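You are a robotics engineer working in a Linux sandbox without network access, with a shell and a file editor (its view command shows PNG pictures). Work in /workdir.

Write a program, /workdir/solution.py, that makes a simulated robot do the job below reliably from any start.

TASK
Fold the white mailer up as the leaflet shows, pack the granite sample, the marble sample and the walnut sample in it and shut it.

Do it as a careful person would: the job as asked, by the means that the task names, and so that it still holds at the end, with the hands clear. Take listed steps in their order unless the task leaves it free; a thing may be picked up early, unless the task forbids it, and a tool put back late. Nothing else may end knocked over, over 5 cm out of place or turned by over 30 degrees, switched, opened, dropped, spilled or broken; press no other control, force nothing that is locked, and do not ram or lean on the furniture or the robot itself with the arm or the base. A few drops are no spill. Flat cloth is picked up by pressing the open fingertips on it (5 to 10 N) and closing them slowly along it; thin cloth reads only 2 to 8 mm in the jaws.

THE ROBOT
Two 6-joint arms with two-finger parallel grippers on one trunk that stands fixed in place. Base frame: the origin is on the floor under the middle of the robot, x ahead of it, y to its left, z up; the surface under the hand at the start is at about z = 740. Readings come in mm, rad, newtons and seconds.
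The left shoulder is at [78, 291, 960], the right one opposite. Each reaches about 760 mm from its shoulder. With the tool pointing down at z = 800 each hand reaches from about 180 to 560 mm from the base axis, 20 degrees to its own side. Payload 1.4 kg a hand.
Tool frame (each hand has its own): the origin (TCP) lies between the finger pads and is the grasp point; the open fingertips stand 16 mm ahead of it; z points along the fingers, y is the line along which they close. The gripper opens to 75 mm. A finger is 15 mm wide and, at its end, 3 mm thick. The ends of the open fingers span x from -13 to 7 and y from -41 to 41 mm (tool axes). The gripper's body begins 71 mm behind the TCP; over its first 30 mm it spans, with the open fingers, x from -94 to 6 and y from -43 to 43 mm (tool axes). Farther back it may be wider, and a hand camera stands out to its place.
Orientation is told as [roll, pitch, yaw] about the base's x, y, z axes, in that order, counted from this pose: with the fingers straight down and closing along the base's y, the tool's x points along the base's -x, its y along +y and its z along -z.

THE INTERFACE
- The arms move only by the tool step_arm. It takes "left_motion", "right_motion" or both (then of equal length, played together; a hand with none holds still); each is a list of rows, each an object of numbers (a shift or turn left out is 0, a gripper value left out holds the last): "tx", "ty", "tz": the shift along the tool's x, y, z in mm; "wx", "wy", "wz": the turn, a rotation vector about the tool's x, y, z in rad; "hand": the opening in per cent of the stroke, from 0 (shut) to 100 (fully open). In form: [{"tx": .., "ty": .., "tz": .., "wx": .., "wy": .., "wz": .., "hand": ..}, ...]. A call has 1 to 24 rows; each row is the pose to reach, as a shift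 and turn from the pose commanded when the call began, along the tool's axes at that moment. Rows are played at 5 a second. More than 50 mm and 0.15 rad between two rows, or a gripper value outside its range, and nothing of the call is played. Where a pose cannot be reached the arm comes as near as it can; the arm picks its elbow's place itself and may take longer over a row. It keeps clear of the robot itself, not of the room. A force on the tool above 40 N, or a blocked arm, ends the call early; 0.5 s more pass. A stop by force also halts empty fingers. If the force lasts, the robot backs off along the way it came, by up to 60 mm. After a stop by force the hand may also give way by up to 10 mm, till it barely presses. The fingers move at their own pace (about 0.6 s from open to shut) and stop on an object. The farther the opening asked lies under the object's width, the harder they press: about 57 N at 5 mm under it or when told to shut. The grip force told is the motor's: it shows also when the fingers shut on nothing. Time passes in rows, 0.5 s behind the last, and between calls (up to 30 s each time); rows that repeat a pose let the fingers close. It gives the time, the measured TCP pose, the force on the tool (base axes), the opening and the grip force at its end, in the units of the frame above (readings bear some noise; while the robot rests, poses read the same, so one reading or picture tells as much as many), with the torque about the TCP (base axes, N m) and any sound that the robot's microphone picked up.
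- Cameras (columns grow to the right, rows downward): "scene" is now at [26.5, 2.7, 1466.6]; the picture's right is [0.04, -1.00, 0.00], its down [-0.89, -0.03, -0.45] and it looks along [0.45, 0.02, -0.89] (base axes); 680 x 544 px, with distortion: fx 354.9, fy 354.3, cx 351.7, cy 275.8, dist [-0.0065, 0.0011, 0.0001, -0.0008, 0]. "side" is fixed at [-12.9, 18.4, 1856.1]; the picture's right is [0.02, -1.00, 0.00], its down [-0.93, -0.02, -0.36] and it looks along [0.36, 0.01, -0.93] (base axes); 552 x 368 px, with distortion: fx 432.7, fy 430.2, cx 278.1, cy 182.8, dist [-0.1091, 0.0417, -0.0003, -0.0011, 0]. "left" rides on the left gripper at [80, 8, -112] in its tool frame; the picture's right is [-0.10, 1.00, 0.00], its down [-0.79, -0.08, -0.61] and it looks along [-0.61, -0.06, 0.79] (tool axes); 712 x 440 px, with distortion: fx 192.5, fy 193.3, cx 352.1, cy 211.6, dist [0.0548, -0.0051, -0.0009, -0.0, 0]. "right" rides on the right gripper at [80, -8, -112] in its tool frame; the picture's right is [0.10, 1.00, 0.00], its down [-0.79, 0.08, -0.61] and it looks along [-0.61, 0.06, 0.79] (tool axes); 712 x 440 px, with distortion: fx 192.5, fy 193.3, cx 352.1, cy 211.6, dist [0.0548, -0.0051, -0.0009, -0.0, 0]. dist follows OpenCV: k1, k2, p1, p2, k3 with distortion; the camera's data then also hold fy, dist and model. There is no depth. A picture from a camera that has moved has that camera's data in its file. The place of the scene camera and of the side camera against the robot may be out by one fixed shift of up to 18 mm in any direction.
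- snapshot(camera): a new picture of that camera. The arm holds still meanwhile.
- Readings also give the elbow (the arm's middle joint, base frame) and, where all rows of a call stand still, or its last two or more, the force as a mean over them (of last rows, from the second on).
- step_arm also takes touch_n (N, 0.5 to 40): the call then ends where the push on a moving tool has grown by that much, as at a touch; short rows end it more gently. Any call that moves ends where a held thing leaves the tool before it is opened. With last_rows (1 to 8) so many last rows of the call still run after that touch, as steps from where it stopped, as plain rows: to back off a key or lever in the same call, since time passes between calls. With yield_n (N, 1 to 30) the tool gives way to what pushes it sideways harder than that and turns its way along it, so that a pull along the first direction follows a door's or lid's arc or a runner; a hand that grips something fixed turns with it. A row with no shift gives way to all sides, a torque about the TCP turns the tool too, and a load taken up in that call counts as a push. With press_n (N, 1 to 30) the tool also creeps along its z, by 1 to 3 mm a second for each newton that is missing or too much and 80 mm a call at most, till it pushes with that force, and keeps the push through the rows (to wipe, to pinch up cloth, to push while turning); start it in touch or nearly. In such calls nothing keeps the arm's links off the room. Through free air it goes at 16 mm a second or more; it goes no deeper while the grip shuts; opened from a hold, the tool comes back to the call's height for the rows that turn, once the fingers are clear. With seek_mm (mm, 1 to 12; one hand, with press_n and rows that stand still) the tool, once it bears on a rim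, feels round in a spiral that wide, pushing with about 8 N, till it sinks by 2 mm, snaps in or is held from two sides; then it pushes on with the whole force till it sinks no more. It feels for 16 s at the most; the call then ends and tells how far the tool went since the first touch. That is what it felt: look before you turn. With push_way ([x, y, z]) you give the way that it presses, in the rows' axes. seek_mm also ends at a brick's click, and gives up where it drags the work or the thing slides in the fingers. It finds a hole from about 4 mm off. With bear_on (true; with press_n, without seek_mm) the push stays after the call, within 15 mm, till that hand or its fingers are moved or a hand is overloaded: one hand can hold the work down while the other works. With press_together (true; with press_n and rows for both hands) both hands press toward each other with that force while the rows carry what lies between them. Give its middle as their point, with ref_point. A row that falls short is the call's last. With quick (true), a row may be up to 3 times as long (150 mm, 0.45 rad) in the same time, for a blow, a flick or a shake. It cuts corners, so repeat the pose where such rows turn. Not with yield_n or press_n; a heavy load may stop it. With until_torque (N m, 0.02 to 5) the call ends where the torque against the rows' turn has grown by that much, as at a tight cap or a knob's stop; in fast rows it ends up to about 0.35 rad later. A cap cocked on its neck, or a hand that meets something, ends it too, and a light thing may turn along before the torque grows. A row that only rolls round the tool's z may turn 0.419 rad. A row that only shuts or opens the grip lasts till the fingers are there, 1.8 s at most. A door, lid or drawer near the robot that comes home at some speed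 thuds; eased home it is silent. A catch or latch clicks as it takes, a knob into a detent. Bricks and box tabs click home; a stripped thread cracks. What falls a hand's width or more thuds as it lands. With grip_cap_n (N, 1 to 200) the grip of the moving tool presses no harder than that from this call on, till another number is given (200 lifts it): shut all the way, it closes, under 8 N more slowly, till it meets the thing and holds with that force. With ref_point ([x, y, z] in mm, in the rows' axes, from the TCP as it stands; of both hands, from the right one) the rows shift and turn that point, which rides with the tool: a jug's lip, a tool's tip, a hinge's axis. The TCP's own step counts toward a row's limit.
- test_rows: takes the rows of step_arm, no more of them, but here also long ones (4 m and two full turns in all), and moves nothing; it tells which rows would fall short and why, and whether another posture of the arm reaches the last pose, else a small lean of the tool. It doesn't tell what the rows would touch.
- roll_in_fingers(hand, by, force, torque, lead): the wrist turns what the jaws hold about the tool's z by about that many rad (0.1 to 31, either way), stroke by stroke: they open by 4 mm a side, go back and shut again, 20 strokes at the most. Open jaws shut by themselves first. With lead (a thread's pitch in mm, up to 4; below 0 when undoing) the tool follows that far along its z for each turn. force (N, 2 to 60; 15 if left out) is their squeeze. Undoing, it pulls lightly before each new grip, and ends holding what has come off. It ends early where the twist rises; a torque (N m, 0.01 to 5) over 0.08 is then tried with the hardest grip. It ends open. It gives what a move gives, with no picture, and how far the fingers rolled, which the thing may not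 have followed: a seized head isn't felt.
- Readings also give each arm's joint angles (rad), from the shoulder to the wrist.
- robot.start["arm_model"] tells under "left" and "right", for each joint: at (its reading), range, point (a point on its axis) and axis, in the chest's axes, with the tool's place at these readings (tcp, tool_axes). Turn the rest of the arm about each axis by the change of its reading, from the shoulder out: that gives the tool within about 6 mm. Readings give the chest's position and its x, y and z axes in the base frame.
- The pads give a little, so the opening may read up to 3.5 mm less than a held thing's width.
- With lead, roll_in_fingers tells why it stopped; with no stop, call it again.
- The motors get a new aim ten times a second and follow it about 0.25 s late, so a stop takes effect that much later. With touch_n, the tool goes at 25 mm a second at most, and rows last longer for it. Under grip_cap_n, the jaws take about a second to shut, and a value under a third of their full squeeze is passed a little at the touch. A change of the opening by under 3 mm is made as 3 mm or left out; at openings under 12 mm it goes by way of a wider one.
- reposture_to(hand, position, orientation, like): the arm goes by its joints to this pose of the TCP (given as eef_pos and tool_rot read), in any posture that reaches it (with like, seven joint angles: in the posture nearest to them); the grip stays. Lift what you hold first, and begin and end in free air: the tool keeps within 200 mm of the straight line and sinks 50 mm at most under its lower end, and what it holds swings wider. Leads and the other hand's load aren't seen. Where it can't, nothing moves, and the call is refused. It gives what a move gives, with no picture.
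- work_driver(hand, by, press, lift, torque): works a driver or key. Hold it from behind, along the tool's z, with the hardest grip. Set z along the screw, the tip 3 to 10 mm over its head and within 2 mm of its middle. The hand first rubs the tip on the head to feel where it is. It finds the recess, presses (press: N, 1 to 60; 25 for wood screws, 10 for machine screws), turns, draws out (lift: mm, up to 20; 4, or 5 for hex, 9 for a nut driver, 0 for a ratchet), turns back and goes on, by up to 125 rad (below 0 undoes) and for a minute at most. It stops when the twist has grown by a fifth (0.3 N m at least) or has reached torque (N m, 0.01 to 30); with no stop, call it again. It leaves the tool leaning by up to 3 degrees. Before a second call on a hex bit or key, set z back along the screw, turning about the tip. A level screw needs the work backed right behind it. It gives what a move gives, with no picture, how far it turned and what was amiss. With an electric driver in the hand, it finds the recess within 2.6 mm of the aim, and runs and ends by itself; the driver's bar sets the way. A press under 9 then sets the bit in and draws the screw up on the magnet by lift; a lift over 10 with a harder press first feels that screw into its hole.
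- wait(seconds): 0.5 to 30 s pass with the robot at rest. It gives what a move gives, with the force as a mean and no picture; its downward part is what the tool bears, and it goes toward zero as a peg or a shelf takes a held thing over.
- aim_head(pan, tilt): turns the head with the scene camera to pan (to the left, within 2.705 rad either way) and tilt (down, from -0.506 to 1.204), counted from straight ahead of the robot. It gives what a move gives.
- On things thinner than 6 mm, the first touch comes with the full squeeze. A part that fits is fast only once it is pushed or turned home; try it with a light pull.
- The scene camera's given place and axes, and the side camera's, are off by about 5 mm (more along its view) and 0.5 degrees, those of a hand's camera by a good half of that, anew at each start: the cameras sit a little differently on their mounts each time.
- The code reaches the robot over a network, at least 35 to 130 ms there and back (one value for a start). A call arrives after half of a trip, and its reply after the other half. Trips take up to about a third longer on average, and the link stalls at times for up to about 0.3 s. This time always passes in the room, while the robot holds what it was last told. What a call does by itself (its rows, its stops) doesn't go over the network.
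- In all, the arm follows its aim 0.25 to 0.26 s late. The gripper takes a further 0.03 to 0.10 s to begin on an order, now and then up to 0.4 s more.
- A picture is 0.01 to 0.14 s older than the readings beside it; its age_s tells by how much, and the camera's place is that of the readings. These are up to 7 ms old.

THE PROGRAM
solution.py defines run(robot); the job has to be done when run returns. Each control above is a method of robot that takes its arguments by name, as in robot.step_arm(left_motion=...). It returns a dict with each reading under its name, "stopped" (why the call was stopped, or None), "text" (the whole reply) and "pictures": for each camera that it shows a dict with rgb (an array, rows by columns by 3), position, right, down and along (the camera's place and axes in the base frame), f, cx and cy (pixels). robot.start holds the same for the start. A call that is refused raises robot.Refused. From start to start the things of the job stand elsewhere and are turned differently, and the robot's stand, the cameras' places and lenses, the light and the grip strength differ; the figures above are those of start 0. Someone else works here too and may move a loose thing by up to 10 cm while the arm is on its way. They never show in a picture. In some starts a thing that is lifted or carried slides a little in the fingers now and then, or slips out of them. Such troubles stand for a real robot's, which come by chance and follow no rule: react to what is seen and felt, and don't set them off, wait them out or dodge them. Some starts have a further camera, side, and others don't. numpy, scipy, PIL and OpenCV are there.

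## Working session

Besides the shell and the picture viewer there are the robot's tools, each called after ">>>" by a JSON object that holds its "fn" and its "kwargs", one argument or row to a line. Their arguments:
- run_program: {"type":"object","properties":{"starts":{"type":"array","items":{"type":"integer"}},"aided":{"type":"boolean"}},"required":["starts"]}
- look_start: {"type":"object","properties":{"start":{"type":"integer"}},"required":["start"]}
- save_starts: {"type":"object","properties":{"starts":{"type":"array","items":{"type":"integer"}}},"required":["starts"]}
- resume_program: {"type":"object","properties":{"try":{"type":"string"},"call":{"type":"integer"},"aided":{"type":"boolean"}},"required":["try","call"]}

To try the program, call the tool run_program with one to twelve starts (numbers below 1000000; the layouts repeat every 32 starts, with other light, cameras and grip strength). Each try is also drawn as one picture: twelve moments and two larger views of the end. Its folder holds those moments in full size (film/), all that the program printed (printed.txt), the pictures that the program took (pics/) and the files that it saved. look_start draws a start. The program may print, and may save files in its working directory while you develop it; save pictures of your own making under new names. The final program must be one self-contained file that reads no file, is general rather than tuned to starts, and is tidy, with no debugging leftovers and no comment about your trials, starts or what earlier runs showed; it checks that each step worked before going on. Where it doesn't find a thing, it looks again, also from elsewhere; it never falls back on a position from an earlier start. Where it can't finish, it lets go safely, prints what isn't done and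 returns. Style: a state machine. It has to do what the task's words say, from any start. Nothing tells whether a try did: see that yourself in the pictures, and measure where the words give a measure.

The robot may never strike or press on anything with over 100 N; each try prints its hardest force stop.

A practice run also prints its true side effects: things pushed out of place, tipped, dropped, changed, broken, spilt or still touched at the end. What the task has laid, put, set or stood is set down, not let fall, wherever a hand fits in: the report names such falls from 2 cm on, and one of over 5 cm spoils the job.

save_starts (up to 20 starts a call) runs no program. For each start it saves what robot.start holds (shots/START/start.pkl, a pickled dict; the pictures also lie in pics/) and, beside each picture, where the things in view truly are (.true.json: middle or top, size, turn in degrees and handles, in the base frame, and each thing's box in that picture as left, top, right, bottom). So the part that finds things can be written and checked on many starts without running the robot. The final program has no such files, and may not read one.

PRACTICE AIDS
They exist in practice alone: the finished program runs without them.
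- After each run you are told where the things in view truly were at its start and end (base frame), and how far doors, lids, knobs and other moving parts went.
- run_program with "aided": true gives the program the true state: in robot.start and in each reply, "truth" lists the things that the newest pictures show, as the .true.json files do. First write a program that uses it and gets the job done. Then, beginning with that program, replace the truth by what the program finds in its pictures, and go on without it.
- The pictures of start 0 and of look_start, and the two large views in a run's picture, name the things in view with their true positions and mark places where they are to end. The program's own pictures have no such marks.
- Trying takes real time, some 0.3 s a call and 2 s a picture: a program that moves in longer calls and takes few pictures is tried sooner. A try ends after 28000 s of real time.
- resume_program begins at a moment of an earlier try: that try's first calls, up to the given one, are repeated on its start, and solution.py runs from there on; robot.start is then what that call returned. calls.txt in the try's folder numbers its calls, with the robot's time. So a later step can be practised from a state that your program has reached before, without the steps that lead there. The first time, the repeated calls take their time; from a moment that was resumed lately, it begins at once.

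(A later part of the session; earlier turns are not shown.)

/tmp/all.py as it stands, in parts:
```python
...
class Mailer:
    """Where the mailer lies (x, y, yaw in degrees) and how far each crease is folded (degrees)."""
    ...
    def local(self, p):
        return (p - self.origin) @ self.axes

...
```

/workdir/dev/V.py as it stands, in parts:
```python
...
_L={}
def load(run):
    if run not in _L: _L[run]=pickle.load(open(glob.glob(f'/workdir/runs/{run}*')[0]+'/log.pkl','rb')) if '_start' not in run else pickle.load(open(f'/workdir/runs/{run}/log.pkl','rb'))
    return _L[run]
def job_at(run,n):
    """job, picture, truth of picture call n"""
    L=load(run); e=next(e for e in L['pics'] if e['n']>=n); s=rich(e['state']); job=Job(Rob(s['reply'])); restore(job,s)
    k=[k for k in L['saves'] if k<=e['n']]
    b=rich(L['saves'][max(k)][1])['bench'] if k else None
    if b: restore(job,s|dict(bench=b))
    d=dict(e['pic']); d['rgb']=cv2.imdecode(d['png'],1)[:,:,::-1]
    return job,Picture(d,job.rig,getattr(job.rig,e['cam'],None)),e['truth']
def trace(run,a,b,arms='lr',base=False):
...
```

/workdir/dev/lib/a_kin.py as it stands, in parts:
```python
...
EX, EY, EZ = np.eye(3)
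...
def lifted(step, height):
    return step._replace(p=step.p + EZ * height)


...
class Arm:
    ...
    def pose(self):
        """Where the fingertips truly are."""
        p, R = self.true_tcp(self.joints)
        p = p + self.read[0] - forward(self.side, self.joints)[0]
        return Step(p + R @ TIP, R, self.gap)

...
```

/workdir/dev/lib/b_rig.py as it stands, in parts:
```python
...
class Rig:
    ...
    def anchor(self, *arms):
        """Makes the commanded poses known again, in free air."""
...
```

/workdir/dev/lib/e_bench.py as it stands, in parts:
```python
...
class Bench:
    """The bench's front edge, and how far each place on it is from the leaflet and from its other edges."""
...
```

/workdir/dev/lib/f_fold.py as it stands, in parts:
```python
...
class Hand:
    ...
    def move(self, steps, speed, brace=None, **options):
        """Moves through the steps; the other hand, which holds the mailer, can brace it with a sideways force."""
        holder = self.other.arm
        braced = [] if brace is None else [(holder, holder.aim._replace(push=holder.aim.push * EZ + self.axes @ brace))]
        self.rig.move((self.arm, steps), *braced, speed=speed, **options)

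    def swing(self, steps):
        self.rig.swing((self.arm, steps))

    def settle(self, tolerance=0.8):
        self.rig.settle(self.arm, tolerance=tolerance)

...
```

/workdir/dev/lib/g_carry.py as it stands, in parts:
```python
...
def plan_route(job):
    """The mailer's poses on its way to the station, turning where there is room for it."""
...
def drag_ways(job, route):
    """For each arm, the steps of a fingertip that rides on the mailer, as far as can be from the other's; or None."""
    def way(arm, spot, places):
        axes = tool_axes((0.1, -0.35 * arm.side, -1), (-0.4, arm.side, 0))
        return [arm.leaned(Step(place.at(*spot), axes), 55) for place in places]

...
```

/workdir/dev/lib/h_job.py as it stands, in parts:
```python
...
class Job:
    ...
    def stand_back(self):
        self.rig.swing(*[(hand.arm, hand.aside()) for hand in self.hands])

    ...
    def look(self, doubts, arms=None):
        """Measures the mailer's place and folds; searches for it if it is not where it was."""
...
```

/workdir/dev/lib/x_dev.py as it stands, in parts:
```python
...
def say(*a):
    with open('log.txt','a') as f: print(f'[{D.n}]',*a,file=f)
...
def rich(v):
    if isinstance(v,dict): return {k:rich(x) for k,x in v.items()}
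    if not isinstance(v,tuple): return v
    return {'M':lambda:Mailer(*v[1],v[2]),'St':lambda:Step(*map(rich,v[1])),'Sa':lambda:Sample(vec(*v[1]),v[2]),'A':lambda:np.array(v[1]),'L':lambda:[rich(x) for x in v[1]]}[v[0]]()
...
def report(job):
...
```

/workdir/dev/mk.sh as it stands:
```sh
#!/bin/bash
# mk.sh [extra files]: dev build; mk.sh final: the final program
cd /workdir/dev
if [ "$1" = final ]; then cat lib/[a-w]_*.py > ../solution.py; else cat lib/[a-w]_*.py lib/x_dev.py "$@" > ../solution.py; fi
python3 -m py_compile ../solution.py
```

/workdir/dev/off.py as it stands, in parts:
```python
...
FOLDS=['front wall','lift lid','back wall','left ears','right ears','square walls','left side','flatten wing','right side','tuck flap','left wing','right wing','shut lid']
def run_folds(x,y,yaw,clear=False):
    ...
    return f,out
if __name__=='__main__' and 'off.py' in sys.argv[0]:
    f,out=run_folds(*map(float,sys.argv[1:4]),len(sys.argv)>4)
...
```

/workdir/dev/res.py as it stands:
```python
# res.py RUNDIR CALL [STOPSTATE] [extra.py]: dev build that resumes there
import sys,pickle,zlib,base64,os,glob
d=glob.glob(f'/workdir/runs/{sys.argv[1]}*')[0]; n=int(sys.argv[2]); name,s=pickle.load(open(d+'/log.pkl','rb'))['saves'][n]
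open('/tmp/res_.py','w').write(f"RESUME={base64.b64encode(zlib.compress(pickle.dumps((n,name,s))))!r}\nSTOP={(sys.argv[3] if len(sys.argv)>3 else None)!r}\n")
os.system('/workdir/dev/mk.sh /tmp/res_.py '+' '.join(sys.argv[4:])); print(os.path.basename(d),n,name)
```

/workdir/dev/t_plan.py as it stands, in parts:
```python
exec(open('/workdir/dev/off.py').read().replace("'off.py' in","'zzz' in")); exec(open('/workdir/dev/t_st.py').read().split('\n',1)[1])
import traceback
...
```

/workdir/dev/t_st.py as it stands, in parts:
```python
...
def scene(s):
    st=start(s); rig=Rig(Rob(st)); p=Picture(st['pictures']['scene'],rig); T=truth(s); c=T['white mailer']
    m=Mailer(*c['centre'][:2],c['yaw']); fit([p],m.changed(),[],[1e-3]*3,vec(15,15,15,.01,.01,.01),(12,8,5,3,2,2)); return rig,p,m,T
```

```bash
cd /workdir/dev; cat sl.py; grep -n ">>>\|  = " ../runs/073_start51/log.txt | cut -c1-150 | head -50; for r in ../runs/0{55,64,73}_*; do echo $(basename $r) clear=$(grep -c ">>> clear" $r/log.txt) bring=$(grep -c ">>> bring" $r/log.txt) place=$(grep -c ">>> place" $r/log.txt) pack=$(grep -c ">>> pack" $r/log.txt) front=$(grep -c ">>> front" $r/log.txt); done
```

```text
# sl.py RUN: short summary of dev logs
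import sys,glob,re
for d in sorted(glob.glob(f'/workdir/runs/{sys.argv[1]}_*'),key=lambda d:int(d.split('start')[1])):
    try: L=open(d+'/log.txt').read().split('\n')
    except OSError: print(d,'no log'); continue
    out=[]
    for l in L:
        m=re.match(r'\[(\d+)\] >>> (.*?) (\d*) t=',l)
        if m and m[3]: out.append(f'{m[2]}#{m[3]}@{m[1]}')
        elif 'TROUBLE' in l: out.append('T'+re.sub(r'\s+TROUBLE.*?(Trouble|Refused):','',l.split(" ['")[0])[:75]+str(re.findall(r"'(\w+ \d+)'",l)[:2]).replace("'",''))
        elif 'heard' in l: out.append(l.split(']')[0]+']'+re.search(r"heard: ([^']*)",l)[1])
        elif re.search('END|FINISHED|STOPPED|Error',l): out.append(l[:90])
    print(d.split('_')[1],'|',' | '.join(out)[:int(sys.argv[2]) if len(sys.argv)>2 else 900])
1:[0] >>> survey  t=0 real=0
3:[5]    = [ 355.5   70.3 -143.2]/[ 343.   57. -143.] lfe=-3/-0 
4:[5] >>> calibrate  t=8 real=10
5:[31]    = [ 336.3   62.4 -143.2]/[ 343.   57. -143.] 
6:[31] >>> find samples  t=43 real=39
7:[39]    = [ 336.2   62.6 -143.2]/[ 343.   57. -143.]  gra=[207. 385. 168.]/[216. 379. 749. 170.] mar=[439. 491. 140.]/[444. 483. 749. 135.] wal=[ 44
8:[39] >>> bring mailer  t=53 real=53
13:[56]    = [ 301.5   37.2 -123.7]/[ 309.   32. -124.] 
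14:[56] >>> bring mailer 1 t=83 real=86
18:[72]    = [ 337.8    4.5 -110.1]/[ 346.   -1. -110.] 
19:[72] >>> bring mailer 2 t=109 real=116
24:[87]    = [ 340.5    1.1 -105.3]/[ 348.   -4. -105.] 
25:[87] >>> bring mailer 3 t=130 real=140
30:[102]    = [ 342.8    0.9 -104.8]/[ 350.   -4. -105.] 
31:[102] >>> bring mailer 4 t=151 real=163
36:[117]    = [ 343.6    0.1 -105. ]/[ 351.   -5. -105.] 
37:[117] >>> bring mailer 5 t=171 real=184
42:[132]    = [ 344.5   -3.  -105.2]/[ 352.   -8. -105.] 
43:[132] >>> bring mailer 6 t=192 real=204
47:[147]    = [ 344.4   -5.6 -105.2]/[ 352.  -11. -105.] 
48:[147] >>> bring mailer 7 t=212 real=225
53:[162]    = [ 349.6  -18.7 -102.9]/[ 357.  -24. -103.] 
54:[162] >>> bring mailer 8 t=233 real=247
56:[178]    = [371.6 -13.3 -92.9]/[379. -18. -93.] 
57:[178] >>> place mailer  t=259 real=272
59:[193]    = [372.6 -12.8 -92.7]/[380. -18. -93.] 
60:[193] >>> place mailer 1 t=275 real=286
62:[208]    = [372.3 -14.  -93.1]/[380. -19. -93.] 
63:[208] >>> place mailer 2 t=292 real=300
65:[223]    = [370.1 -15.  -93.7]/[378. -20. -94.] 
66:[223] >>> place mailer 3 t=309 real=315
68:[238]    = [368.3 -15.2 -94.1]/[376. -20. -94.] 
69:[238] >>> place mailer 4 t=326 real=329
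71:[253]    = [365.4 -13.7 -93.9]/[373. -19. -94.] li=-3/0 
72:[253] >>> place mailer 5 t=344 real=344
74:[268]    = [362.7 -12.5 -94. ]/[370. -18. -94.] li=-3/0 
75:[268] >>> place mailer 6 t=361 real=360
77:[283]    = [358.6 -11.6 -93.9]/[366. -18. -94.] lt=3/-0 
78:[283] >>> place mailer 7 t=378 real=377
80:[298]    = [358.6 -11.3 -93.8]/[366. -18. -94.] lt=3/-0 
81:[298] >>> place mailer 8 t=395 real=395
83:[313]    = [355.9 -11.4 -93.5]/[364. -17. -93.] lt=3/-0 
84:[313] >>> place mailer 9 t=411 real=411
86:[328]    = [355.  -11.8 -93.4]/[363. -17. -93.] lt=4/-0 li=-3/0 
055_start0 clear=1 bring=1 place=4 pack=4 front=3
055_start1 clear=0 bring=5 place=4 pack=4 front=4
055_start13 clear=1 bring=7 place=4 pack=0 front=5
055_start15 clear=1 bring=4 place=2 pack=6 front=4
055_start20 clear=0 bring=3 place=3 pack=6 front=2
055_start21 clear=0 bring=0 place=0 pack=0 front=0
055_start6 clear=1 bring=5 place=5 pack=7 front=1
055_start9 clear=4 bring=4 place=4 pack=9 front=3
064_start10 clear=1 bring=7 place=3 pack=4 front=2
064_start12 clear=2 bring=1 place=4 pack=4 front=1
064_start13 clear=1 bring=5 place=5 pack=3 front=1
064_start14 clear=1 bring=4 place=3 pack=4 front=1
064_start2 clear=1 bring=2 place=2 pack=4 front=1
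064_start21 clear=0 bring=2 place=3 pack=4 front=1
064_start5 clear=1 bring=2 place=2 pack=0 front=1
064_start9 clear=3 bring=4 place=4 pack=0 front=1
073_start37 clear=1 bring=2 place=1 pack=3 front=1
073_start38 clear=1 bring=5 place=10 pack=0 front=0
073_start41 clear=3 bring=3 place=2 pack=0 front=5
073_start47 clear=1 bring=7 place=4 pack=4 front=1
073_start48 clear=3 bring=1 place=4 pack=3 front=1
073_start50 clear=1 bring=2 place=2 pack=3 front=1
073_start51 clear=0 bring=9 place=10 pack=0 front=0
073_start52 clear=0 bring=3 place=3 pack=4 front=1
```

```bash
cd /workdir/dev; python3 -c "
exec(open('V.py').read())
trace('073_start51',87,100,base=True); print()
trace('073_start51',223,236,base=True)
"; grep -A8 ">>> clear" ../runs/073_start41/log.txt ../runs/073_start48/log.txt| grep -v "!" | cut -c20-200 | head -60
```

```text
88 l aim[288.4 170.9  58.5] at[288.  170.   59.2] F[0 1 1] g0 r aim[ 240.  -206.8   58.5] at[ 239.9 -206.6   58.3] F[ 4  0 -2] g0
90 l aim[288.4 170.9  11.5] at[288.  170.7  12. ] F[0 1 4] g0 r aim[ 240.  -206.8   11.5] at[ 240.5 -206.5   11.4] F[-1 -1  3] g0
91 l aim[288.4 170.9   7.5] at[288.1 170.    4.1] F[-3  2 14] g0 r aim[ 240.  -206.8    7.5] at[ 240.5 -206.8    5.7] F[-1 -2 12] g0
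92 l aim[287.  140.    7.5] at[294.1 123.5   4.8] F[-3  6 12] g0 r aim[ 340.  -237.     7.5] at[ 366.9 -236.1    9. ] F[-3  1  1] g0
93 l aim[287.  140.    7.5] at[294.  124.6   5.1] F[ 1 -1  8] g0 r aim[ 340.  -237.     7.5] at[ 360.4 -237.3    6.1] F[ 4  0 -1] g0
94 l aim[287.  140.    7.5] at[293.4 124.    4.7] F[ 2  3 12] g0 r aim[ 340.  -237.     7.5] at[ 361.4 -236.8    5.1] F[-2 -1  2] g0
95 l aim[287.  140.    7.5] at[293.4 124.    4.8] F[ 1  2 10] g0 r aim[ 340.  -237.     7.5] at[ 362.1 -236.6    3.6] F[-2 -1  2] g0
96 l aim[279.3 142.7  52.3] at[279.3 142.7  52.3] F[ 0  0 -2] g0 r aim[ 340.  -237.    63.5] at[ 333.4 -236.3   53.4] F[ 0  1 -4] g0
97 l aim[279.3 142.7  52.3] at[279.2 142.6  52.1] F[ 0 -1 -1] g0 r aim[ 333.4 -236.1   53.3] at[ 333.4 -236.1   53.3] F[ 0 -1 -3] g0
98 l aim[279.3 142.7  52.3] at[279.2 142.6  52.1] F[ 0  0 -1] g0 r aim[ 333.4 -236.1   53.3] at[ 333.3 -236.3   53.1] F[0 0 0] g0
99 l aim[332. 225. 130.] at[331.5 225.1 129.6] F[ 1  0 -2] g0 r aim[ 332. -245.  130.] at[ 332.4 -244.2  128.9] F[ 1  0 -1] g0

224 l aim[285.1 140.8  58.5] at[284.7 141.2  59.1] F[-3  2  1] g0 r aim[ 313.5 -238.8   58.5] at[ 313.3 -238.7   59.4] F[ 0 -1  1] g0
226 l aim[285.1 140.8  11.5] at[285.  140.6  11.8] F[ 0 -1  3] g0 r aim[ 313.5 -238.8   11.5] at[ 313.5 -238.6   11.8] F[-1 -1  2] g0
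227 l aim[285.1 140.8   7.5] at[285.  139.7   4. ] F[-3  3 12] g0 r aim[ 313.5 -238.8    7.5] at[ 313.5 -237.8    5.1] F[-3 -1 13] g0
228 l aim[287.  140.    7.5] at[312.5 124.5   7.1] F[-2  1  1] g0 r aim[ 340.  -237.     7.5] at[ 369.7 -232.6    6.9] F[-4 -1  2] g0
229 l aim[287.  140.    7.5] at[307.9 130.1   6. ] F[ 2 -2 -1] g0 r aim[ 340.  -237.     7.5] at[ 368.7 -233.2    6.9] F[3 2 2] g0
230 l aim[287.  140.    7.5] at[307.6 130.2   5.1] F[-4  1  5] g0 r aim[ 340.  -237.     7.5] at[ 368.6 -233.7    6. ] F[-1  1  5] g0
231 l aim[287.  140.    7.5] at[307.  129.4   5.1] F[-4  3  9] g0 r aim[ 340.  -237.     7.5] at[ 368.6 -234.1    5.7] F[-3  2 12] g0
232 l aim[281.5 143.8  51. ] at[281.5 143.8  51. ] F[ 0  1 -3] g0 r aim[ 340.  -237.    63.5] at[ 333.5 -239.2   52. ] F[ 2  0 -3] g0
233 l aim[281.5 143.8  51. ] at[281.5 143.9  50.7] F[ 0  1 -1] g0 r aim[ 333.6 -239.3   51.9] at[ 333.6 -239.3   51.9] F[ 1  0 -1] g0
234 l aim[281.5 143.8  51. ] at[281.5 143.9  50.7] F[-1  0  0] g0 r aim[ 333.6 -239.3   51.9] at[ 333.5 -239.1   51.8] F[0 0 0] g0
235 l aim[332. 225. 130.] at[331.8 225.5 128.9] F[-4 -1 -1] g0 r aim[ 332. -245.  130.] at[ 332.2 -244.3  129.3] F[ 0  0 -1] g0
/log.txt:[38] >>> clear bench  t=52 real=52
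/log.txt-[40]    locate marble [562. 272. 164.] 0.74 [554. 263. 749. 166.]
/log.txt-[42]    locate marble [560. 274. 164.] 0.72 [554. 263. 749. 166.]
/log.txt-[49]    locate marble [504. 334. 172.] 0.75 [496. 325. 749. 173.]
/log.txt-[53]    = [ 478.6  -10.2 -132.3]/[ 471.  -16. -133.]  gra=[428. 231. 120.]/[417. 221. 749. 120.] mar=[504. 334. 172.]/[496. 325. 749. 173.] wal=[ 713. -342.  176.]/[ 708. -
/log.txt:[53] >>> clear bench 1 t=74 real=70
/log.txt-[55]    locate granite [424. 229. 120.] 0.89 [417. 221. 749. 120.]
/log.txt-[57]    locate granite [424. 229. 120.] 0.90 [417. 221. 749. 120.]
/log.txt-[67]    locate granite [368. 290. 120.] 0.78 [362. 282. 749. 117.]
/log.txt-[71]    = [ 478.3  -10.8 -132.4]/[ 471.  -16. -133.]  gra=[368. 290. 120.]/[362. 282. 749. 117.] mar=[504. 334. 172.]/[496. 325. 749. 173.] wal=[ 713. -342.  176.]/[ 708. -
/log.txt:[71] >>> clear bench 2 t=95 real=87
/log.txt-[73]    locate granite [366. 290. 116.] 0.87 [362. 282. 749. 117.]
/log.txt-[75]    locate granite [368. 290. 116.] 0.89 [362. 282. 749. 117.]
/log.txt-[83]    locate granite [366. 338. 124.] 0.86 [361. 329. 749. 124.]
/log.txt-[87]    = [ 478.4  -10.6 -132.3]/[ 471.  -16. -133.]  gra=[366. 338. 124.]/[361. 329. 749. 124.] mar=[504. 334. 172.]/[496. 325. 749. 173.] wal=[ 713. -342.  176.]/[ 708. -
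/log.txt-[87] >>> bring mailer  t=111 real=103
/log.txt-[105]    track 3 share 0.22 moved 6.2 [433.2 -19.6 -90.2]
/log.txt-[105]    track 3 share 0.91 moved 7.0 [ 475.5  -15.8 -120.9]
/log.txt-[105]    track 3 share 0.91 moved 9.9 [ 475.4  -15.9 -120.9]

/log.txt:[38] >>> clear bench  t=51 real=54
/log.txt-[40]    locate marble [378. 273.  76.] 0.71 [380. 266. 749.  80.]
/log.txt-[42]    locate marble [380. 273.  76.] 0.70 [380. 266. 749.  80.]
/log.txt-[51]    locate marble [430. 360.  36.] 0.00 [462. 231. 749.  79.]
/log.txt-[55]    = [ 426.2  -57.  -107.7]/[ 426.  -60. -108.]  gra=[288. 149. 104.]/[290. 143. 749. 103.] mar=?/[462. 231. 749.  79.] wal=[ 384. -410.    4.]/[ 384. -410.  749.    3
/log.txt-[55] >>> find samples 1 t=70 real=71
/log.txt-[63]    = [ 426.2  -57.  -107.7]/[ 426.  -60. -108.]  gra=[288. 149. 104.]/[290. 143. 749. 103.] mar=[465. 235.  72.]/[462. 231. 749.  79.] wal=[ 384. -410.    4.]/[ 384. -
/log.txt:[63] >>> clear bench 1 t=74 real=78
/log.txt-[65]    locate marble [463. 237.  76.] 0.70 [462. 231. 749.  79.]
/log.txt-[67]    locate marble [463. 237.  76.] 0.70 [462. 231. 749.  79.]
/log.txt-[73]    locate marble [456. 348. 100.] 0.71 [456. 341. 749.  94.]
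/log.txt-[77]    = [ 426.1  -57.3 -107.7]/[ 426.  -60. -108.]  gra=[288. 149. 104.]/[290. 143. 749. 103.] mar=[456. 348. 100.]/[456. 341. 749.  94.] wal=[ 384. -410.    4.]/[ 384. -
/log.txt:[77] >>> clear bench 2 t=94 real=94
/log.txt-[79]    locate granite [288. 149. 104.] 0.86 [290. 143. 749. 103.]
/log.txt-[81]    locate granite [288. 147. 104.] 0.87 [290. 143. 749. 103.]
/log.txt-[88]    locate granite [352. 352. 144.] 0.84 [350. 344. 749. 144.]
/log.txt-[92]    = [ 426.2  -57.  -107.7]/[ 426.  -60. -108.]  gra=[352. 352. 144.]/[350. 344. 749. 144.] mar=[456. 348. 100.]/[456. 341. 749.  94.] wal=[ 384. -410.    4.]/[ 384. -
/log.txt-[92] >>> bring mailer  t=114 real=113
/log.txt-[107]    track 3 share 0.88 moved 31.8 [404.7 -26.1 -98. ]
/log.txt-[107]    = [404.7 -26.1 -98. ]/[405. -30. -98.] 
/log.txt-[107] >>> place mailer  t=136 real=139
```

```bash
cd /workdir/dev
cat > /tmp/x1.py <<'E'
def hands_text(job): return ' '.join(f'{a.name[0]} err{(a.pose().p-a.aim.p)[:2]} z{a.pose().p[2]-740:.1f} F{a.force.round().astype(int)}' for a in job.rig.arms)
def begin(job,name):
    rig=job.rig
    for mode,goal in (('pn',(400,-10,-90)),('pn',(350,0,-105)),('ff',(400,-10,-90)),('ff',(350,0,-105))):
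        job.station=Mailer(*goal); route=plan_route(job); ways=drag_ways(job,route)
        say('---',mode,goal,len(route),[job.mailer.local(w[0].p).round() for w in ways.values()])
        rig.swing(*[(arm,lifted(way[0],55)) for arm,way in ways.items()])
        rig.move(*[(arm,lifted(way[0],8)) for arm,way in ways.items()],speed=15); rig.settle(*ways,tolerance=1.5)
        if mode=='pn': opt=dict(press_n=8); f=lambda s:lifted(s,4)
        else: opt={}; f=lambda s:lifted(s,1)._replace(push=-10*EZ)
        rig.move(*[(arm,[f(way[0])]*8) for arm,way in ways.items()],**opt); say(hands_text(job))
        for i in range(1,len(route),3):
            rig.move(*[(arm,[f(s) for s in way[i:i+3]]) for arm,way in ways.items()],speed=4,**opt); say(hands_text(job))
        rig.move(*[(arm,[lifted(way[-1],h) for h in (4,20,60)]) for arm,way in ways.items()],speed=15); rig.anchor(*ways)
        job.mailer=route[-1]; job.stand_back(); job.look([]); say(report(job))
    return None
E
python3 res.py 073_start51 87 none /tmp/x1.py; grep -n "" ../runs/073_start51/calls.txt | sed -n '85,90p' | cut -c1-120
```

```text
073_start51 87 bring mailer
85:85 130.3 s snapshot
86:86 130.5 s snapshot
87:87 130.6 s snapshot
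88:88 135.2 s step_arm
89:89 135.3 s snapshot
90:90 136.8 s step_arm
```

>>> {"fn": "resume_program", "kwargs": {
  "try": "073_start51",
  "call": 87,
  "aided": true
}}

```text
start 51: the program ran to its end; ended at 219 s after 55 calls; force stops 0; side effects: none; picture: runs/074_start51/film.png
truly, at the start (base frame, mm): white mailer middle [343.0, 57.0, 741.0], turned -143.0 degrees; granite sample middle [216.0, 379.0, 749.0], turned -100.0 degrees; white mailer inside top [346.0, 54.0, 743.0], turned -143.0 degrees; marble sample middle [444.0, 483.0, 749.0], turned 45.0 degrees; walnut sample middle [451.0, -370.0, 749.0], turned 14.0 degrees; white mailer right outer wall middle [231.0, -27.0, 741.0], turned to 0.0 degrees (shut 90.0, open 0.0); white mailer right back ear middle [293.0, -96.0, 741.0], turned to 0.0 degrees (shut 90.0, open 0.0); white mailer right wall top middle [204.0, -48.0, 741.0], turned to 0.0 degrees (shut 90.0, open 0.0); white mailer right inner wall middle [176.0, -68.0, 741.0], turned to 0.0 degrees (shut 90.0, open 0.0); white mailer back wall middle [399.0, -17.0, 741.0], turned to -0.0 degrees (shut 90.0, open 0.0); white mailer right front ear middle [182.0, 51.0, 741.0], turned to -0.0 degrees (shut 90.0, open 0.0); white mailer left front ear middle [394.0, 210.0, 741.0], turned to -0.0 degrees (shut 90.0, open 0.0); white mailer right lid wing middle [358.0, -163.0, 741.0], turned to 0.0 degrees (shut 90.0, open 0.0); white mailer front wall middle [288.0, 131.0, 741.0], turned to 0.0 degrees (shut 90.0, open 0.0); white mailer lid middle [454.0, -90.0, 741.0], turned to -0.0 degrees (shut 90.0, open 0.0); white mailer left outer wall middle [455.0, 141.0, 741.0], turned to 0.0 degrees (shut 90.0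, open 0.0)
truly, at the end (base frame, mm): white mailer middle [375.0, -6.0, 741.0], turned -101.0 degrees; granite sample middle [216.0, 379.0, 749.0], turned -100.0 degrees; white mailer inside top [379.0, -7.0, 743.0], turned -101.0 degrees; marble sample middle [444.0, 483.0, 749.0], turned 45.0 degrees; walnut sample middle [451.0, -370.0, 749.0], turned 14.0 degrees; white mailer left inner wall middle [415.0, 199.0, 741.0], turned to 0.0 degrees (shut 90.0, open 0.0); white mailer left wall top middle [409.0, 166.0, 742.0], turned to -0.0 degrees (shut 90.0, open 0.0); white mailer right inner wall middle [335.0, -211.0, 742.0], turned to -0.0 degrees (shut 90.0, open 0.0); white mailer right front ear middle [260.0, -119.0, 742.0], turned to 0.0 degrees (shut 90.0, open 0.0); white mailer right wall top middle [342.0, -178.0, 742.0], turned to 0.0 degrees (shut 90.0, open 0.0); white mailer left outer wall middle [402.0, 131.0, 742.0], turned to 0.0 degrees (shut 90.0, open 0.0); white mailer left front ear middle [311.0, 141.0, 742.0], turned to 0.0 degrees (shut 90.0, open 0.0); white mailer right outer wall middle [349.0, -144.0, 742.0], turned to 0.0 degrees (shut 90.0, open 0.0); white mailer left back ear middle [491.0, 106.0, 742.0], turned to 0.0 degrees (shut 90.0, open 0.0); white mailer right back ear middle [440.0, -154.0, 742.0], turned to 0.0 degrees (shut 90.0, open 0.0); white mailer front wall middle [284.0, 12.0, 742.0], turned to 0.0 degrees (shut 90.0, open 0.0)
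truly, parts that move: white mailer right outer wall turns from 90 (shut) to 0 (open) degrees: 0 at the start, 0 to 0 on the way, 0 at the end; white mailer right back ear turns from 90 (shut) to 0 (open) degrees: 0 at the start, 0 to 0 on the way, 0 at the end; white mailer right wall top turns from 90 (shut) to 0 (open) degrees: 0 at the start, 0 to 0 on the way, 0 at the end; white mailer right inner wall turns from 90 (shut) to 0 (open) degrees: 0 at the start, 0 to 0 on the way, -0 at the end; white mailer back wall turns from 90 (shut) to 0 (open) degrees: -0 at the start, -0 to -0 on the way, -0 at the end; white mailer right front ear turns from 90 (shut) to 0 (open) degrees: -0 at the start, -0 to -0 on the way, 0 at the end; white mailer left front ear turns from 90 (shut) to 0 (open) degrees: -0 at the start, -0 to -0 on the way, 0 at the end; white mailer right lid wing turns from 90 (shut) to 0 (open) degrees: 0 at the start, 0 to 0 on the way, 0 at the end
end None {'bring mailer': 2}
```

```bash
cd /workdir/dev; cut -c1-170 ../runs/074_start51/log.txt
```

```text
[87] --- pn (400, -10, -90) 13 [array([-227.,  -42.,    3.]), array([227., -42.,   3.])]
[90] l err[-0.1 -0.9] z4.3 F[-2  1 10] r err[ 0.5 -0. ] z5.8 F[-2  0 11]
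[91] l err[0.7 0.2] z4.4 F[-1  3 10] r err[-22.1   5.2] z5.8 F[-6  2 10]
[92] l err[1.7 2.2] z4.3 F[-1  2 10] r err[-25.3   5.5] z5.6 F[-6  0 11]
[93] l err[2.4 4.1] z4.7 F[1 2 7] r err[-23.    4.3] z5.2 F[-7 -1 10]
[94] l err[2.8 6. ] z4.0 F[-2  3 12] r err[-21.6   3.9] z5.5 F[-6  0  8]
[101]    track 3 share 0.87 moved 35.5 [378.4  -4.4 -96.3]
[101] [378.4  -4.4 -96.3]/[386. -10. -96.]
[101] --- pn (350, 0, -105) 7 [array([-138.,  200.,    4.]), array([227.,  42.,   4.])]
[105] l err[ 0.6 -2.5] z4.0 F[-3  3 10] r err[-0.4  0.1] z4.6 F[-3 -2 11]
[106] l err[6.1 9.6] z3.8 F[ 1  4 11] r err[27.7 -1.1] z4.4 F[ 5 -3  9]
[107] l err[13.9  9.4] z3.7 F[-5  7 10] r err[41.4  0.7] z3.9 F[ 6 -4 11]
[115]    track 3 share 0.86 moved 29.7 [ 370.5   -0.3 -100.6]
[115] [ 370.5   -0.3 -100.6]/[ 378.   -6. -100.]
[115] --- ff (400, -10, -90) 8 [array([-227.,   42.,    4.]), array([227., -42.,   4.])]
[118] l err[-5.3  2.1] z3.6 F[-2  0 12] r err[-4.9 -3. ] z5.0 F[-2 -1 19]
[119] l err[-0.5  1. ] z4.0 F[ 2  0 12] r err[-32.   5.] z4.9 F[-6  4 12]
[120] l err[4. 1.] z3.9 F[ 1  0 10] r err[-45.8   6.8] z4.5 F[-7  2 14]
[121] l err[5.3 0.7] z3.8 F[ 3  0 12] r err[-47.1   6.2] z4.5 F[-8  2 12]
[128]    track 3 share 0.87 moved 31.9 [384.1  -4.8 -97.2]
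[128] [384.1  -4.8 -97.2]/[392. -10. -97.]
[128] --- ff (350, 0, -105) 8 [array([-227.,   42.,    4.]), array([227.,  42.,   4.])]
[132] l err[-4.3  2.1] z3.3 F[ 1  0 15] r err[-4.5 -2.9] z4.4 F[ 1 -1 15]
[133] l err[-3.2  2.8] z3.4 F[ 2  3 15] r err[19.4 -3.4] z5.1 F[6 0 5]
[134] l err[-1.5  5.2] z3.4 F[ 2  1 15] r err[20.8 -3. ] z5.2 F[ 6 -1  6]
[135] l err[-0.9  5.7] z3.4 F[ 0  2 16] r err[17.7 -2.6] z5.2 F[ 3 -1  7]
[142]    track 3 share 0.85 moved 25.8 [ 367.6    0.5 -101.1]
[142] [ 367.6    0.5 -101.1]/[ 375.   -6. -101.]
[142] FINISHED t=219 real=193
```

```bash
cd /workdir/dev; sed -n 1,75p lib/d_see.py; sed -n '/^class Calibration/,$p' lib/d_see.py; cat t_st.py | head -20; python3 - <<'E'
import json,glob
for s in range(22):
    T={t['name']:t for t in (lambda j:j if isinstance(j,list) else j.get('things',j))(json.load(open(glob.glob(f'/workdir/shots/{s}/pics/*scene.true.json')[0])))}
    m=T['white mailer']; print(s,m['centre'][:2],m['yaw'],end=' | ')
E
```

```text
# ---------------------------------------------------------------- pictures

HEAD_SPREAD = vec(12, 12, 12, 0.01, 0.01, 0.01)


class Picture:
    """A picture, with its camera where the calibration puts it."""

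    def __init__(self, data, rig, arm=None):
        self.rgb, self.arm = np.ascontiguousarray(data["rgb"]), arm
        self.focus, self.centre = vec(data["f"], data.get("fy", data["f"])), vec(data["cx"], data["cy"])
        self.lens = vec(*data.get("dist", [0.0] * 5))
        self.given = vec(*data["position"]), vec(data["right"], data["down"], data["along"]).T
        self.terms, self.spread = (arm.terms, ARM_SPREAD) if arm else (rig.head_terms, HEAD_SPREAD)
        self.joints, self.strain = (arm.joints, np.linalg.norm(arm.aim.push)) if arm else (None, 0.0)
        spheres = [[part[:-3] if other is arm else part for part in other.spheres()] for other in rig.arms]
        self.spheres = [np.concatenate(parts) for parts in zip(*spheres)]
        self.logs = cv2.GaussianBlur(np.log(self.rgb.astype(np.float32) + 8), (0, 0), 0.7)
        self.white, self.bright = 1.3 * self.logs[..., 2] - self.logs[..., 0], self.logs[..., 2]
        self.place, self.axes = self.camera()

    def camera(self):
        place, axes = self.given
        if not self.arm:
            return place + self.terms[:3], axes @ rot(self.terms[3:])
        p, R = forward(self.arm.side, self.joints)[:2]
        true_p, true_R = self.arm.true_tcp(self.joints)
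        return true_p + true_R @ ((place - p) @ R + self.terms[24:27]), true_R @ rot(self.terms[27:]) @ R.T @ axes

    def project(self, points):
        d = (points - self.place) @ self.axes
        depth = np.maximum(d[..., 2], 1)
        x, y = d[..., 0] / depth, d[..., 1] / depth
        k1, k2, p1, p2, k3 = self.lens
        r2 = np.minimum(x * x + y * y, 6)
        grow = 1 + r2 * (k1 + r2 * (k2 + r2 * k3))
        bent = np.stack([x * grow + 2 * p1 * x * y + p2 * (r2 + 2 * x * x),
                         y * grow + p1 * (r2 + 2 * y * y) + 2 * p2 * x * y], -1)
        return bent * self.focus + self.centre

    def framed(self, points):
        pixels = self.project(points)
        inside = (pixels > 3).all(-1) & (pixels < vec(*self.rgb.shape[1::-1]) - 4).all(-1)
        return inside & ((points - self.place) @ self.axes[:, 2] > 30)

    def shows(self, points):
        """Which points are in the picture and not behind an arm or the robot's platform."""
        rays = points - self.place
        lengths = np.linalg.norm(rays, axis=-1, keepdims=True)
        centres, radii = self.spheres[0] - self.place, self.spheres[1]
        along = rays / lengths @ centres.T
        behind = ((centres ** 2).sum(1) - along ** 2 < radii ** 2) & (along > 0) & (along < lengths)
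        at_platform = self.place[2] + rays[..., 2] * max(168 - self.place[0], 0) / np.maximum(rays[..., 0], 1)
        return self.framed(points) & ~behind.any(-1) & (points[..., 0] > 168) & (at_platform > 856 * (self.place[0] < 168))

    def look_up(self, image, pixels):
        return map_coordinates(image, [pixels[..., 1], pixels[..., 0]], order=1, mode="nearest")

    def from_above(self, image, points):
        """An image resampled at a grid of base-frame points."""
        pixels = self.project(points).astype(np.float32)
        return cv2.remap(image, pixels[..., 0], pixels[..., 1], cv2.INTER_LINEAR, borderMode=cv2.BORDER_REPLICATE)

    def across(self, points, outward, along):
        """For edge points: their pixels, the edge's normal there, and the pixels gained along it for each mm moved."""
        pixels = self.project(points)
        slopes = np.stack([self.project(points + 0.1 * axis) - pixels for axis in np.eye(3)], -1) * 10
        way = np.einsum("nij,nj->ni", slopes, along)
        normals = way[:, ::-1] * [1, -1] / (np.linalg.norm(way, axis=1, keepdims=True) + 1e-9)
        gains = np.einsum("ni,nij->nj", normals, slopes)
        signs = np.sign((gains * outward).sum(1))[:, None]
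        return pixels, normals * signs, gains * signs

class Calibration:
    """Finds the errors of the arms and cameras from pictures of the flat blank."""

    def __init__(self):
        self.sightings = []

    def add(self, picture, blank):
        """Takes in a picture, if the blank's edges are well found in it."""
        known = sum(other.terms is picture.terms for other, *_ in self.sightings)
        tries = [np.zeros(3)] + [way * axis for axis in np.eye(3) * 0.05 for way in (-1, 1)] * (known < 3)
        for nudge in tries:
            picture.place, picture.axes = picture.camera()
            picture.axes = picture.axes @ rot(nudge)
            reaches = (24, 16) * (known < 3) + (10, 6, 4, 2.5, 2, 2)
            information = fit([picture], blank.changed(), [], [1e-3] * 3, [15] * 3 + [0.07] * 3, reaches)
            found, expected = support([picture], blank)
            if found > max(60, 0.7 * expected):
                noise = np.linalg.inv(information[3:, 3:]) + np.diag([0.5 ** 2] * 3 + [0.002 ** 2] * 3)
                seen = blank.local(picture.place), blank.axes.T @ picture.axes
                sighting = picture, blank, seen, np.linalg.cholesky(np.linalg.inv(noise)).T
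                self.sightings.append((*sighting, self.slopes(*sighting)))
                self.solve()
                return True
        return False

    def forget(self, blank):
        """Drops the pictures of a blank that did not lie still."""
        for picture, *_ in self.sightings:
            picture.terms[:] = 0
        self.sightings = [sighting for sighting in self.sightings if sighting[1] is not blank]
        if self.sightings:
            self.solve()

    @staticmethod
    def misfit(picture, blank, seen, weights):
        place, axes = picture.camera()
        return weights @ np.concatenate([place - blank.at(*seen[0]), rotvec(axes @ (blank.axes @ seen[1]).T)])

    def slopes(self, picture, blank, *rest):
        """The arrays of unknowns that bear on a sighting, their spreads, and its misfit's slopes for them."""
        now, blocks = self.misfit(picture, blank, *rest), []
        for values, spread in ((picture.terms, picture.spread), (blank.pose, vec(1e3, 1e3, 1e3))):
            columns = []
            for k, step in enumerate(np.minimum(spread / 100, 0.05)):
                values[k] += step
                columns.append((self.misfit(picture, blank, *rest) - now) / step)
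                values[k] -= step
            blocks.append((values, spread, np.array(columns).T))
        return blocks

    def solve(self):
        blocks = {id(values): (values, spread) for *_, own in self.sightings for values, spread, _ in own}
        starts = dict(zip(blocks, np.cumsum([0] + [len(values) for values, _ in blocks.values()])))
        spread = np.concatenate([spread for _, spread in blocks.values()])
        for k in range(4):
            normal = np.eye(len(spread))
            pull = np.concatenate([values for values, _ in blocks.values()]) / spread * (spread < 1e3)
            for *sighting, own in self.sightings:
                misfit, row = self.misfit(*sighting), np.zeros((6, len(spread)))
                for values, scale, slopes in own:
                    row[:, starts[id(values)]:starts[id(values)] + len(values)] = slopes * scale
                weight = 1 / (1 + misfit @ misfit / 30) if k else 1
                normal += weight * row.T @ row
                pull += weight * row.T @ misfit
            change = np.linalg.solve(normal, -pull) * spread
            for key, (values, _) in blocks.items():
                values += change[starts[key]:starts[key] + len(values)]
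exec(open('/workdir/dev/L.py').read())
import os
def truth(s):
    T=start_truth(s)
    for f in glob.glob(f'/workdir/shots/{s}/pics/*.true.json'):
        t=json.load(open(f)); t=t if isinstance(t,list) else t.get('things',t)
        for x in t: T.setdefault(x['name'],x)
    return T
def scene(s):
    st=start(s); rig=Rig(Rob(st)); p=Picture(st['pictures']['scene'],rig); T=truth(s); c=T['white mailer']
    m=Mailer(*c['centre'][:2],c['yaw']); fit([p],m.changed(),[],[1e-3]*3,vec(15,15,15,.01,.01,.01),(12,8,5,3,2,2)); return rig,p,m,T
0 [340.0, -38.0] -83.0 | 1 [558.0, -57.0] 111.0 | 2 [405.0, 173.0] -116.0 | 3 [355.0, -81.0] -143.0 | 4 [405.0, -99.0] -75.0 | 5 [419.0, -163.0] -22.0 | 6 [453.0, -138.0] 2.0 | 7 [419.0, -106.0] -94.0 | 8 [452.0, -105.0] -110.0 | 9 [471.0, -16.0] -133.0 | 10 [283.0, 25.0] -80.0 | 11 [365.0, -86.0] -127.0 | 12 [454.0, -12.0] -95.0 | 13 [489.0, -65.0] 21.0 | 14 [310.0, 20.0] -64.0 | 15 [492.0, -156.0] 136.0 | 16 [426.0, -60.0] -108.0 | 17 [480.0, -118.0] -108.0 | 18 [439.0, -138.0] -33.0 | 19 [343.0, 57.0] -143.0 | 20 [479.0, -165.0] -27.0 | 21 [416.0, 111.0] -116.0 | 
```

```bash
cd /workdir/dev; cat > /tmp/t1.py <<'E'
exec(open('/workdir/dev/off.py').read().replace("'off.py' in","'zzz' in"))
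FOLDS[:]=['front wall']
for x in (455,470,485,500):
    for y,yaw in ((-10,-90),(-60,-90),(0,-95),(-70,-85)):
        f,out=run_folds(x,y,yaw,False); print(x,y,yaw,out['front wall'])
E
python3 /tmp/t1.py; cat > /tmp/t2.py <<'E'
exec(open('/workdir/dev/V.py').read())
for r in sorted(glob.glob('/workdir/runs/0[567][345]_*')):
    run=os.path.basename(r) if 'os' in globals() else r.split('/')[-1]
    try: L=load(run)
    except Exception: continue
    k=[k for k,v in L['saves'].items() if v[0]=='find samples']
    if not k: continue
    job,p,T=job_at(run,min(k)+1); c=T['white mailer']['centre']; b=Bench(p,job.mailer)
    print(run[4:],job.bench.front,b.front,'true frame',round(b.front-job.mailer.pose[0]+c[0]),end=' | '); _L.clear()
E
python3 /tmp/t2.py
```

```text
455 -10 -90 links=15
455 -60 -90 links=17
455 0 -95 links=1
455 -70 -85 links=27
470 -10 -90 links=10
470 -60 -90 links=15
470 0 -95 links=-5
470 -70 -85 links=25
485 -10 -90 links=8
485 -60 -90 links=13
485 0 -95 links=-3
485 -70 -85 links=23
500 -10 -90 links=6
500 -60 -90 links=13
500 0 -95 links=-5
500 -70 -85 links=20
start0 192.5 207.5 true frame 202 | start1 297.5 302.5 true frame 300 | start13 202.5 202.5 true frame 202 | start15 237.5 237.5 true frame 247 | start20 292.5 297.5 true frame 297 | start21 192.5 197.5 true frame 206 | start6 257.5 257.5 true frame 251 | start9 297.5 307.5 true frame 300 | start10 192.5 192.5 true frame 201 | start12 252.5 242.5 true frame 248 | start13 202.5 202.5 true frame 202 | start14 192.5 197.5 true frame 200 | start2 212.5 202.5 true frame 203 | start21 192.5 197.5 true frame 206 | start5 207.5 202.5 true frame 202 | start9 297.5 307.5 true frame 299 | start37 222.5 207.5 true frame 202 | start38 257.5 257.5 true frame 250 | start41 292.5 302.5 true frame 295 | start47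 247.5 242.5 true frame 248 | start48 257.5 252.5 true frame 252 | start50 252.5 237.5 true frame 247 | start51 202.5 197.5 true frame 204 | start52 302.5 297.5 true frame 293 | 
```

```bash
cd /workdir/dev; cat > /tmp/t2.py <<'E'
exec(open('/workdir/dev/V.py').read())
import re
for r in sorted(glob.glob('/workdir/runs/0[67][34]_*')):
    run=r.split('/')[-1]
    if run[:3] not in('064','073'): continue
    L=load(run); lines=open(r+'/log.txt').read().split('\n'); last=None; out=''
    for l in lines:
        m=re.match(r'\[(\d+)\]\s+locate (\w+) \[(.*?)\] (\S+) \[(.*?)\]',l)
        if not m: continue
        n=int(m[1]); est=np.array(m[3].split(),float); tr=np.array(m[5].split(),float)
        if last and last[1]==m[2] and 5<n-last[0]<13:
            e=next(e for e in L['pics'] if e['n']==n); s=rich(e['state'])['samples'].get(m[2])
            if s is not None and np.linalg.norm(s.p[:2]-last[2][:2])>5:
                want=s.p[:2]-last[2][:2]; got=tr[:2]-last[3][:2]
                out+=f' {m[2][0]}{last[2][:2].astype(int)}want{want.astype(int)}err{(got-want).astype(int)}'
        last=n,m[2],est,tr
    print(run[4:],out); _L.clear()
E
python3 /tmp/t2.py
```

```text
start10  w[ 469 -182]want[   1 -188]err[-1  4] g[215 410]want[135  10]err[1 1]
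start12  w[ 322 -270]want[  28 -100]err[-1  1] g[623 206]want[-143  254]err[ 5 -8]
start13  w[ 566 -260]want[ -66 -110]err[-1  4]
start14  w[ 312 -369]want[ 38 -41]err[ 28 -44] g[275 345]want[75  5]err[-7  1]
start2  w[ 374 -319]want[ -4 -51]err[-2  0] g[278 423]want[72 -3]err[-9  2]
start21  g[243 390]want[107 -40]err[-26  14]
start5  m[414 302]want[-4 48]err[-2 -4]
start9  g[426 226]want[ 4 94]err[-2 -2] w[ 712 -352]want[-222  -58]err[5 0] g[428 314]want[ 2 36]err[-3 -3]
start37  m[410 308]want[ 0 42]err[-1 -1]
start38  g[395 240]want[  5 110]err[-1 -5]
start41  m[560 274]want[-60  66]err[ 2 -4] g[424 229]want[-34 111]err[-21 -50] g[368 290]want[ 2 50]err[-3 -3]
start47  g[389 294]want[ 1 46]err[-2 -8] w[ 618 -477]want[-128   47]err[-2 -2]
start48  m[380 273]want[ 0 77]err[  82 -112] m[463 237]want[ -3 113]err[-3 -3] g[288 147]want[ 62 203]err[-2 -2]
start50  m[469 232]want[-109  118]err[ 0 -7]
start51 
start52  w[ 683 -459]want[-183   69]err[12 -9]
```

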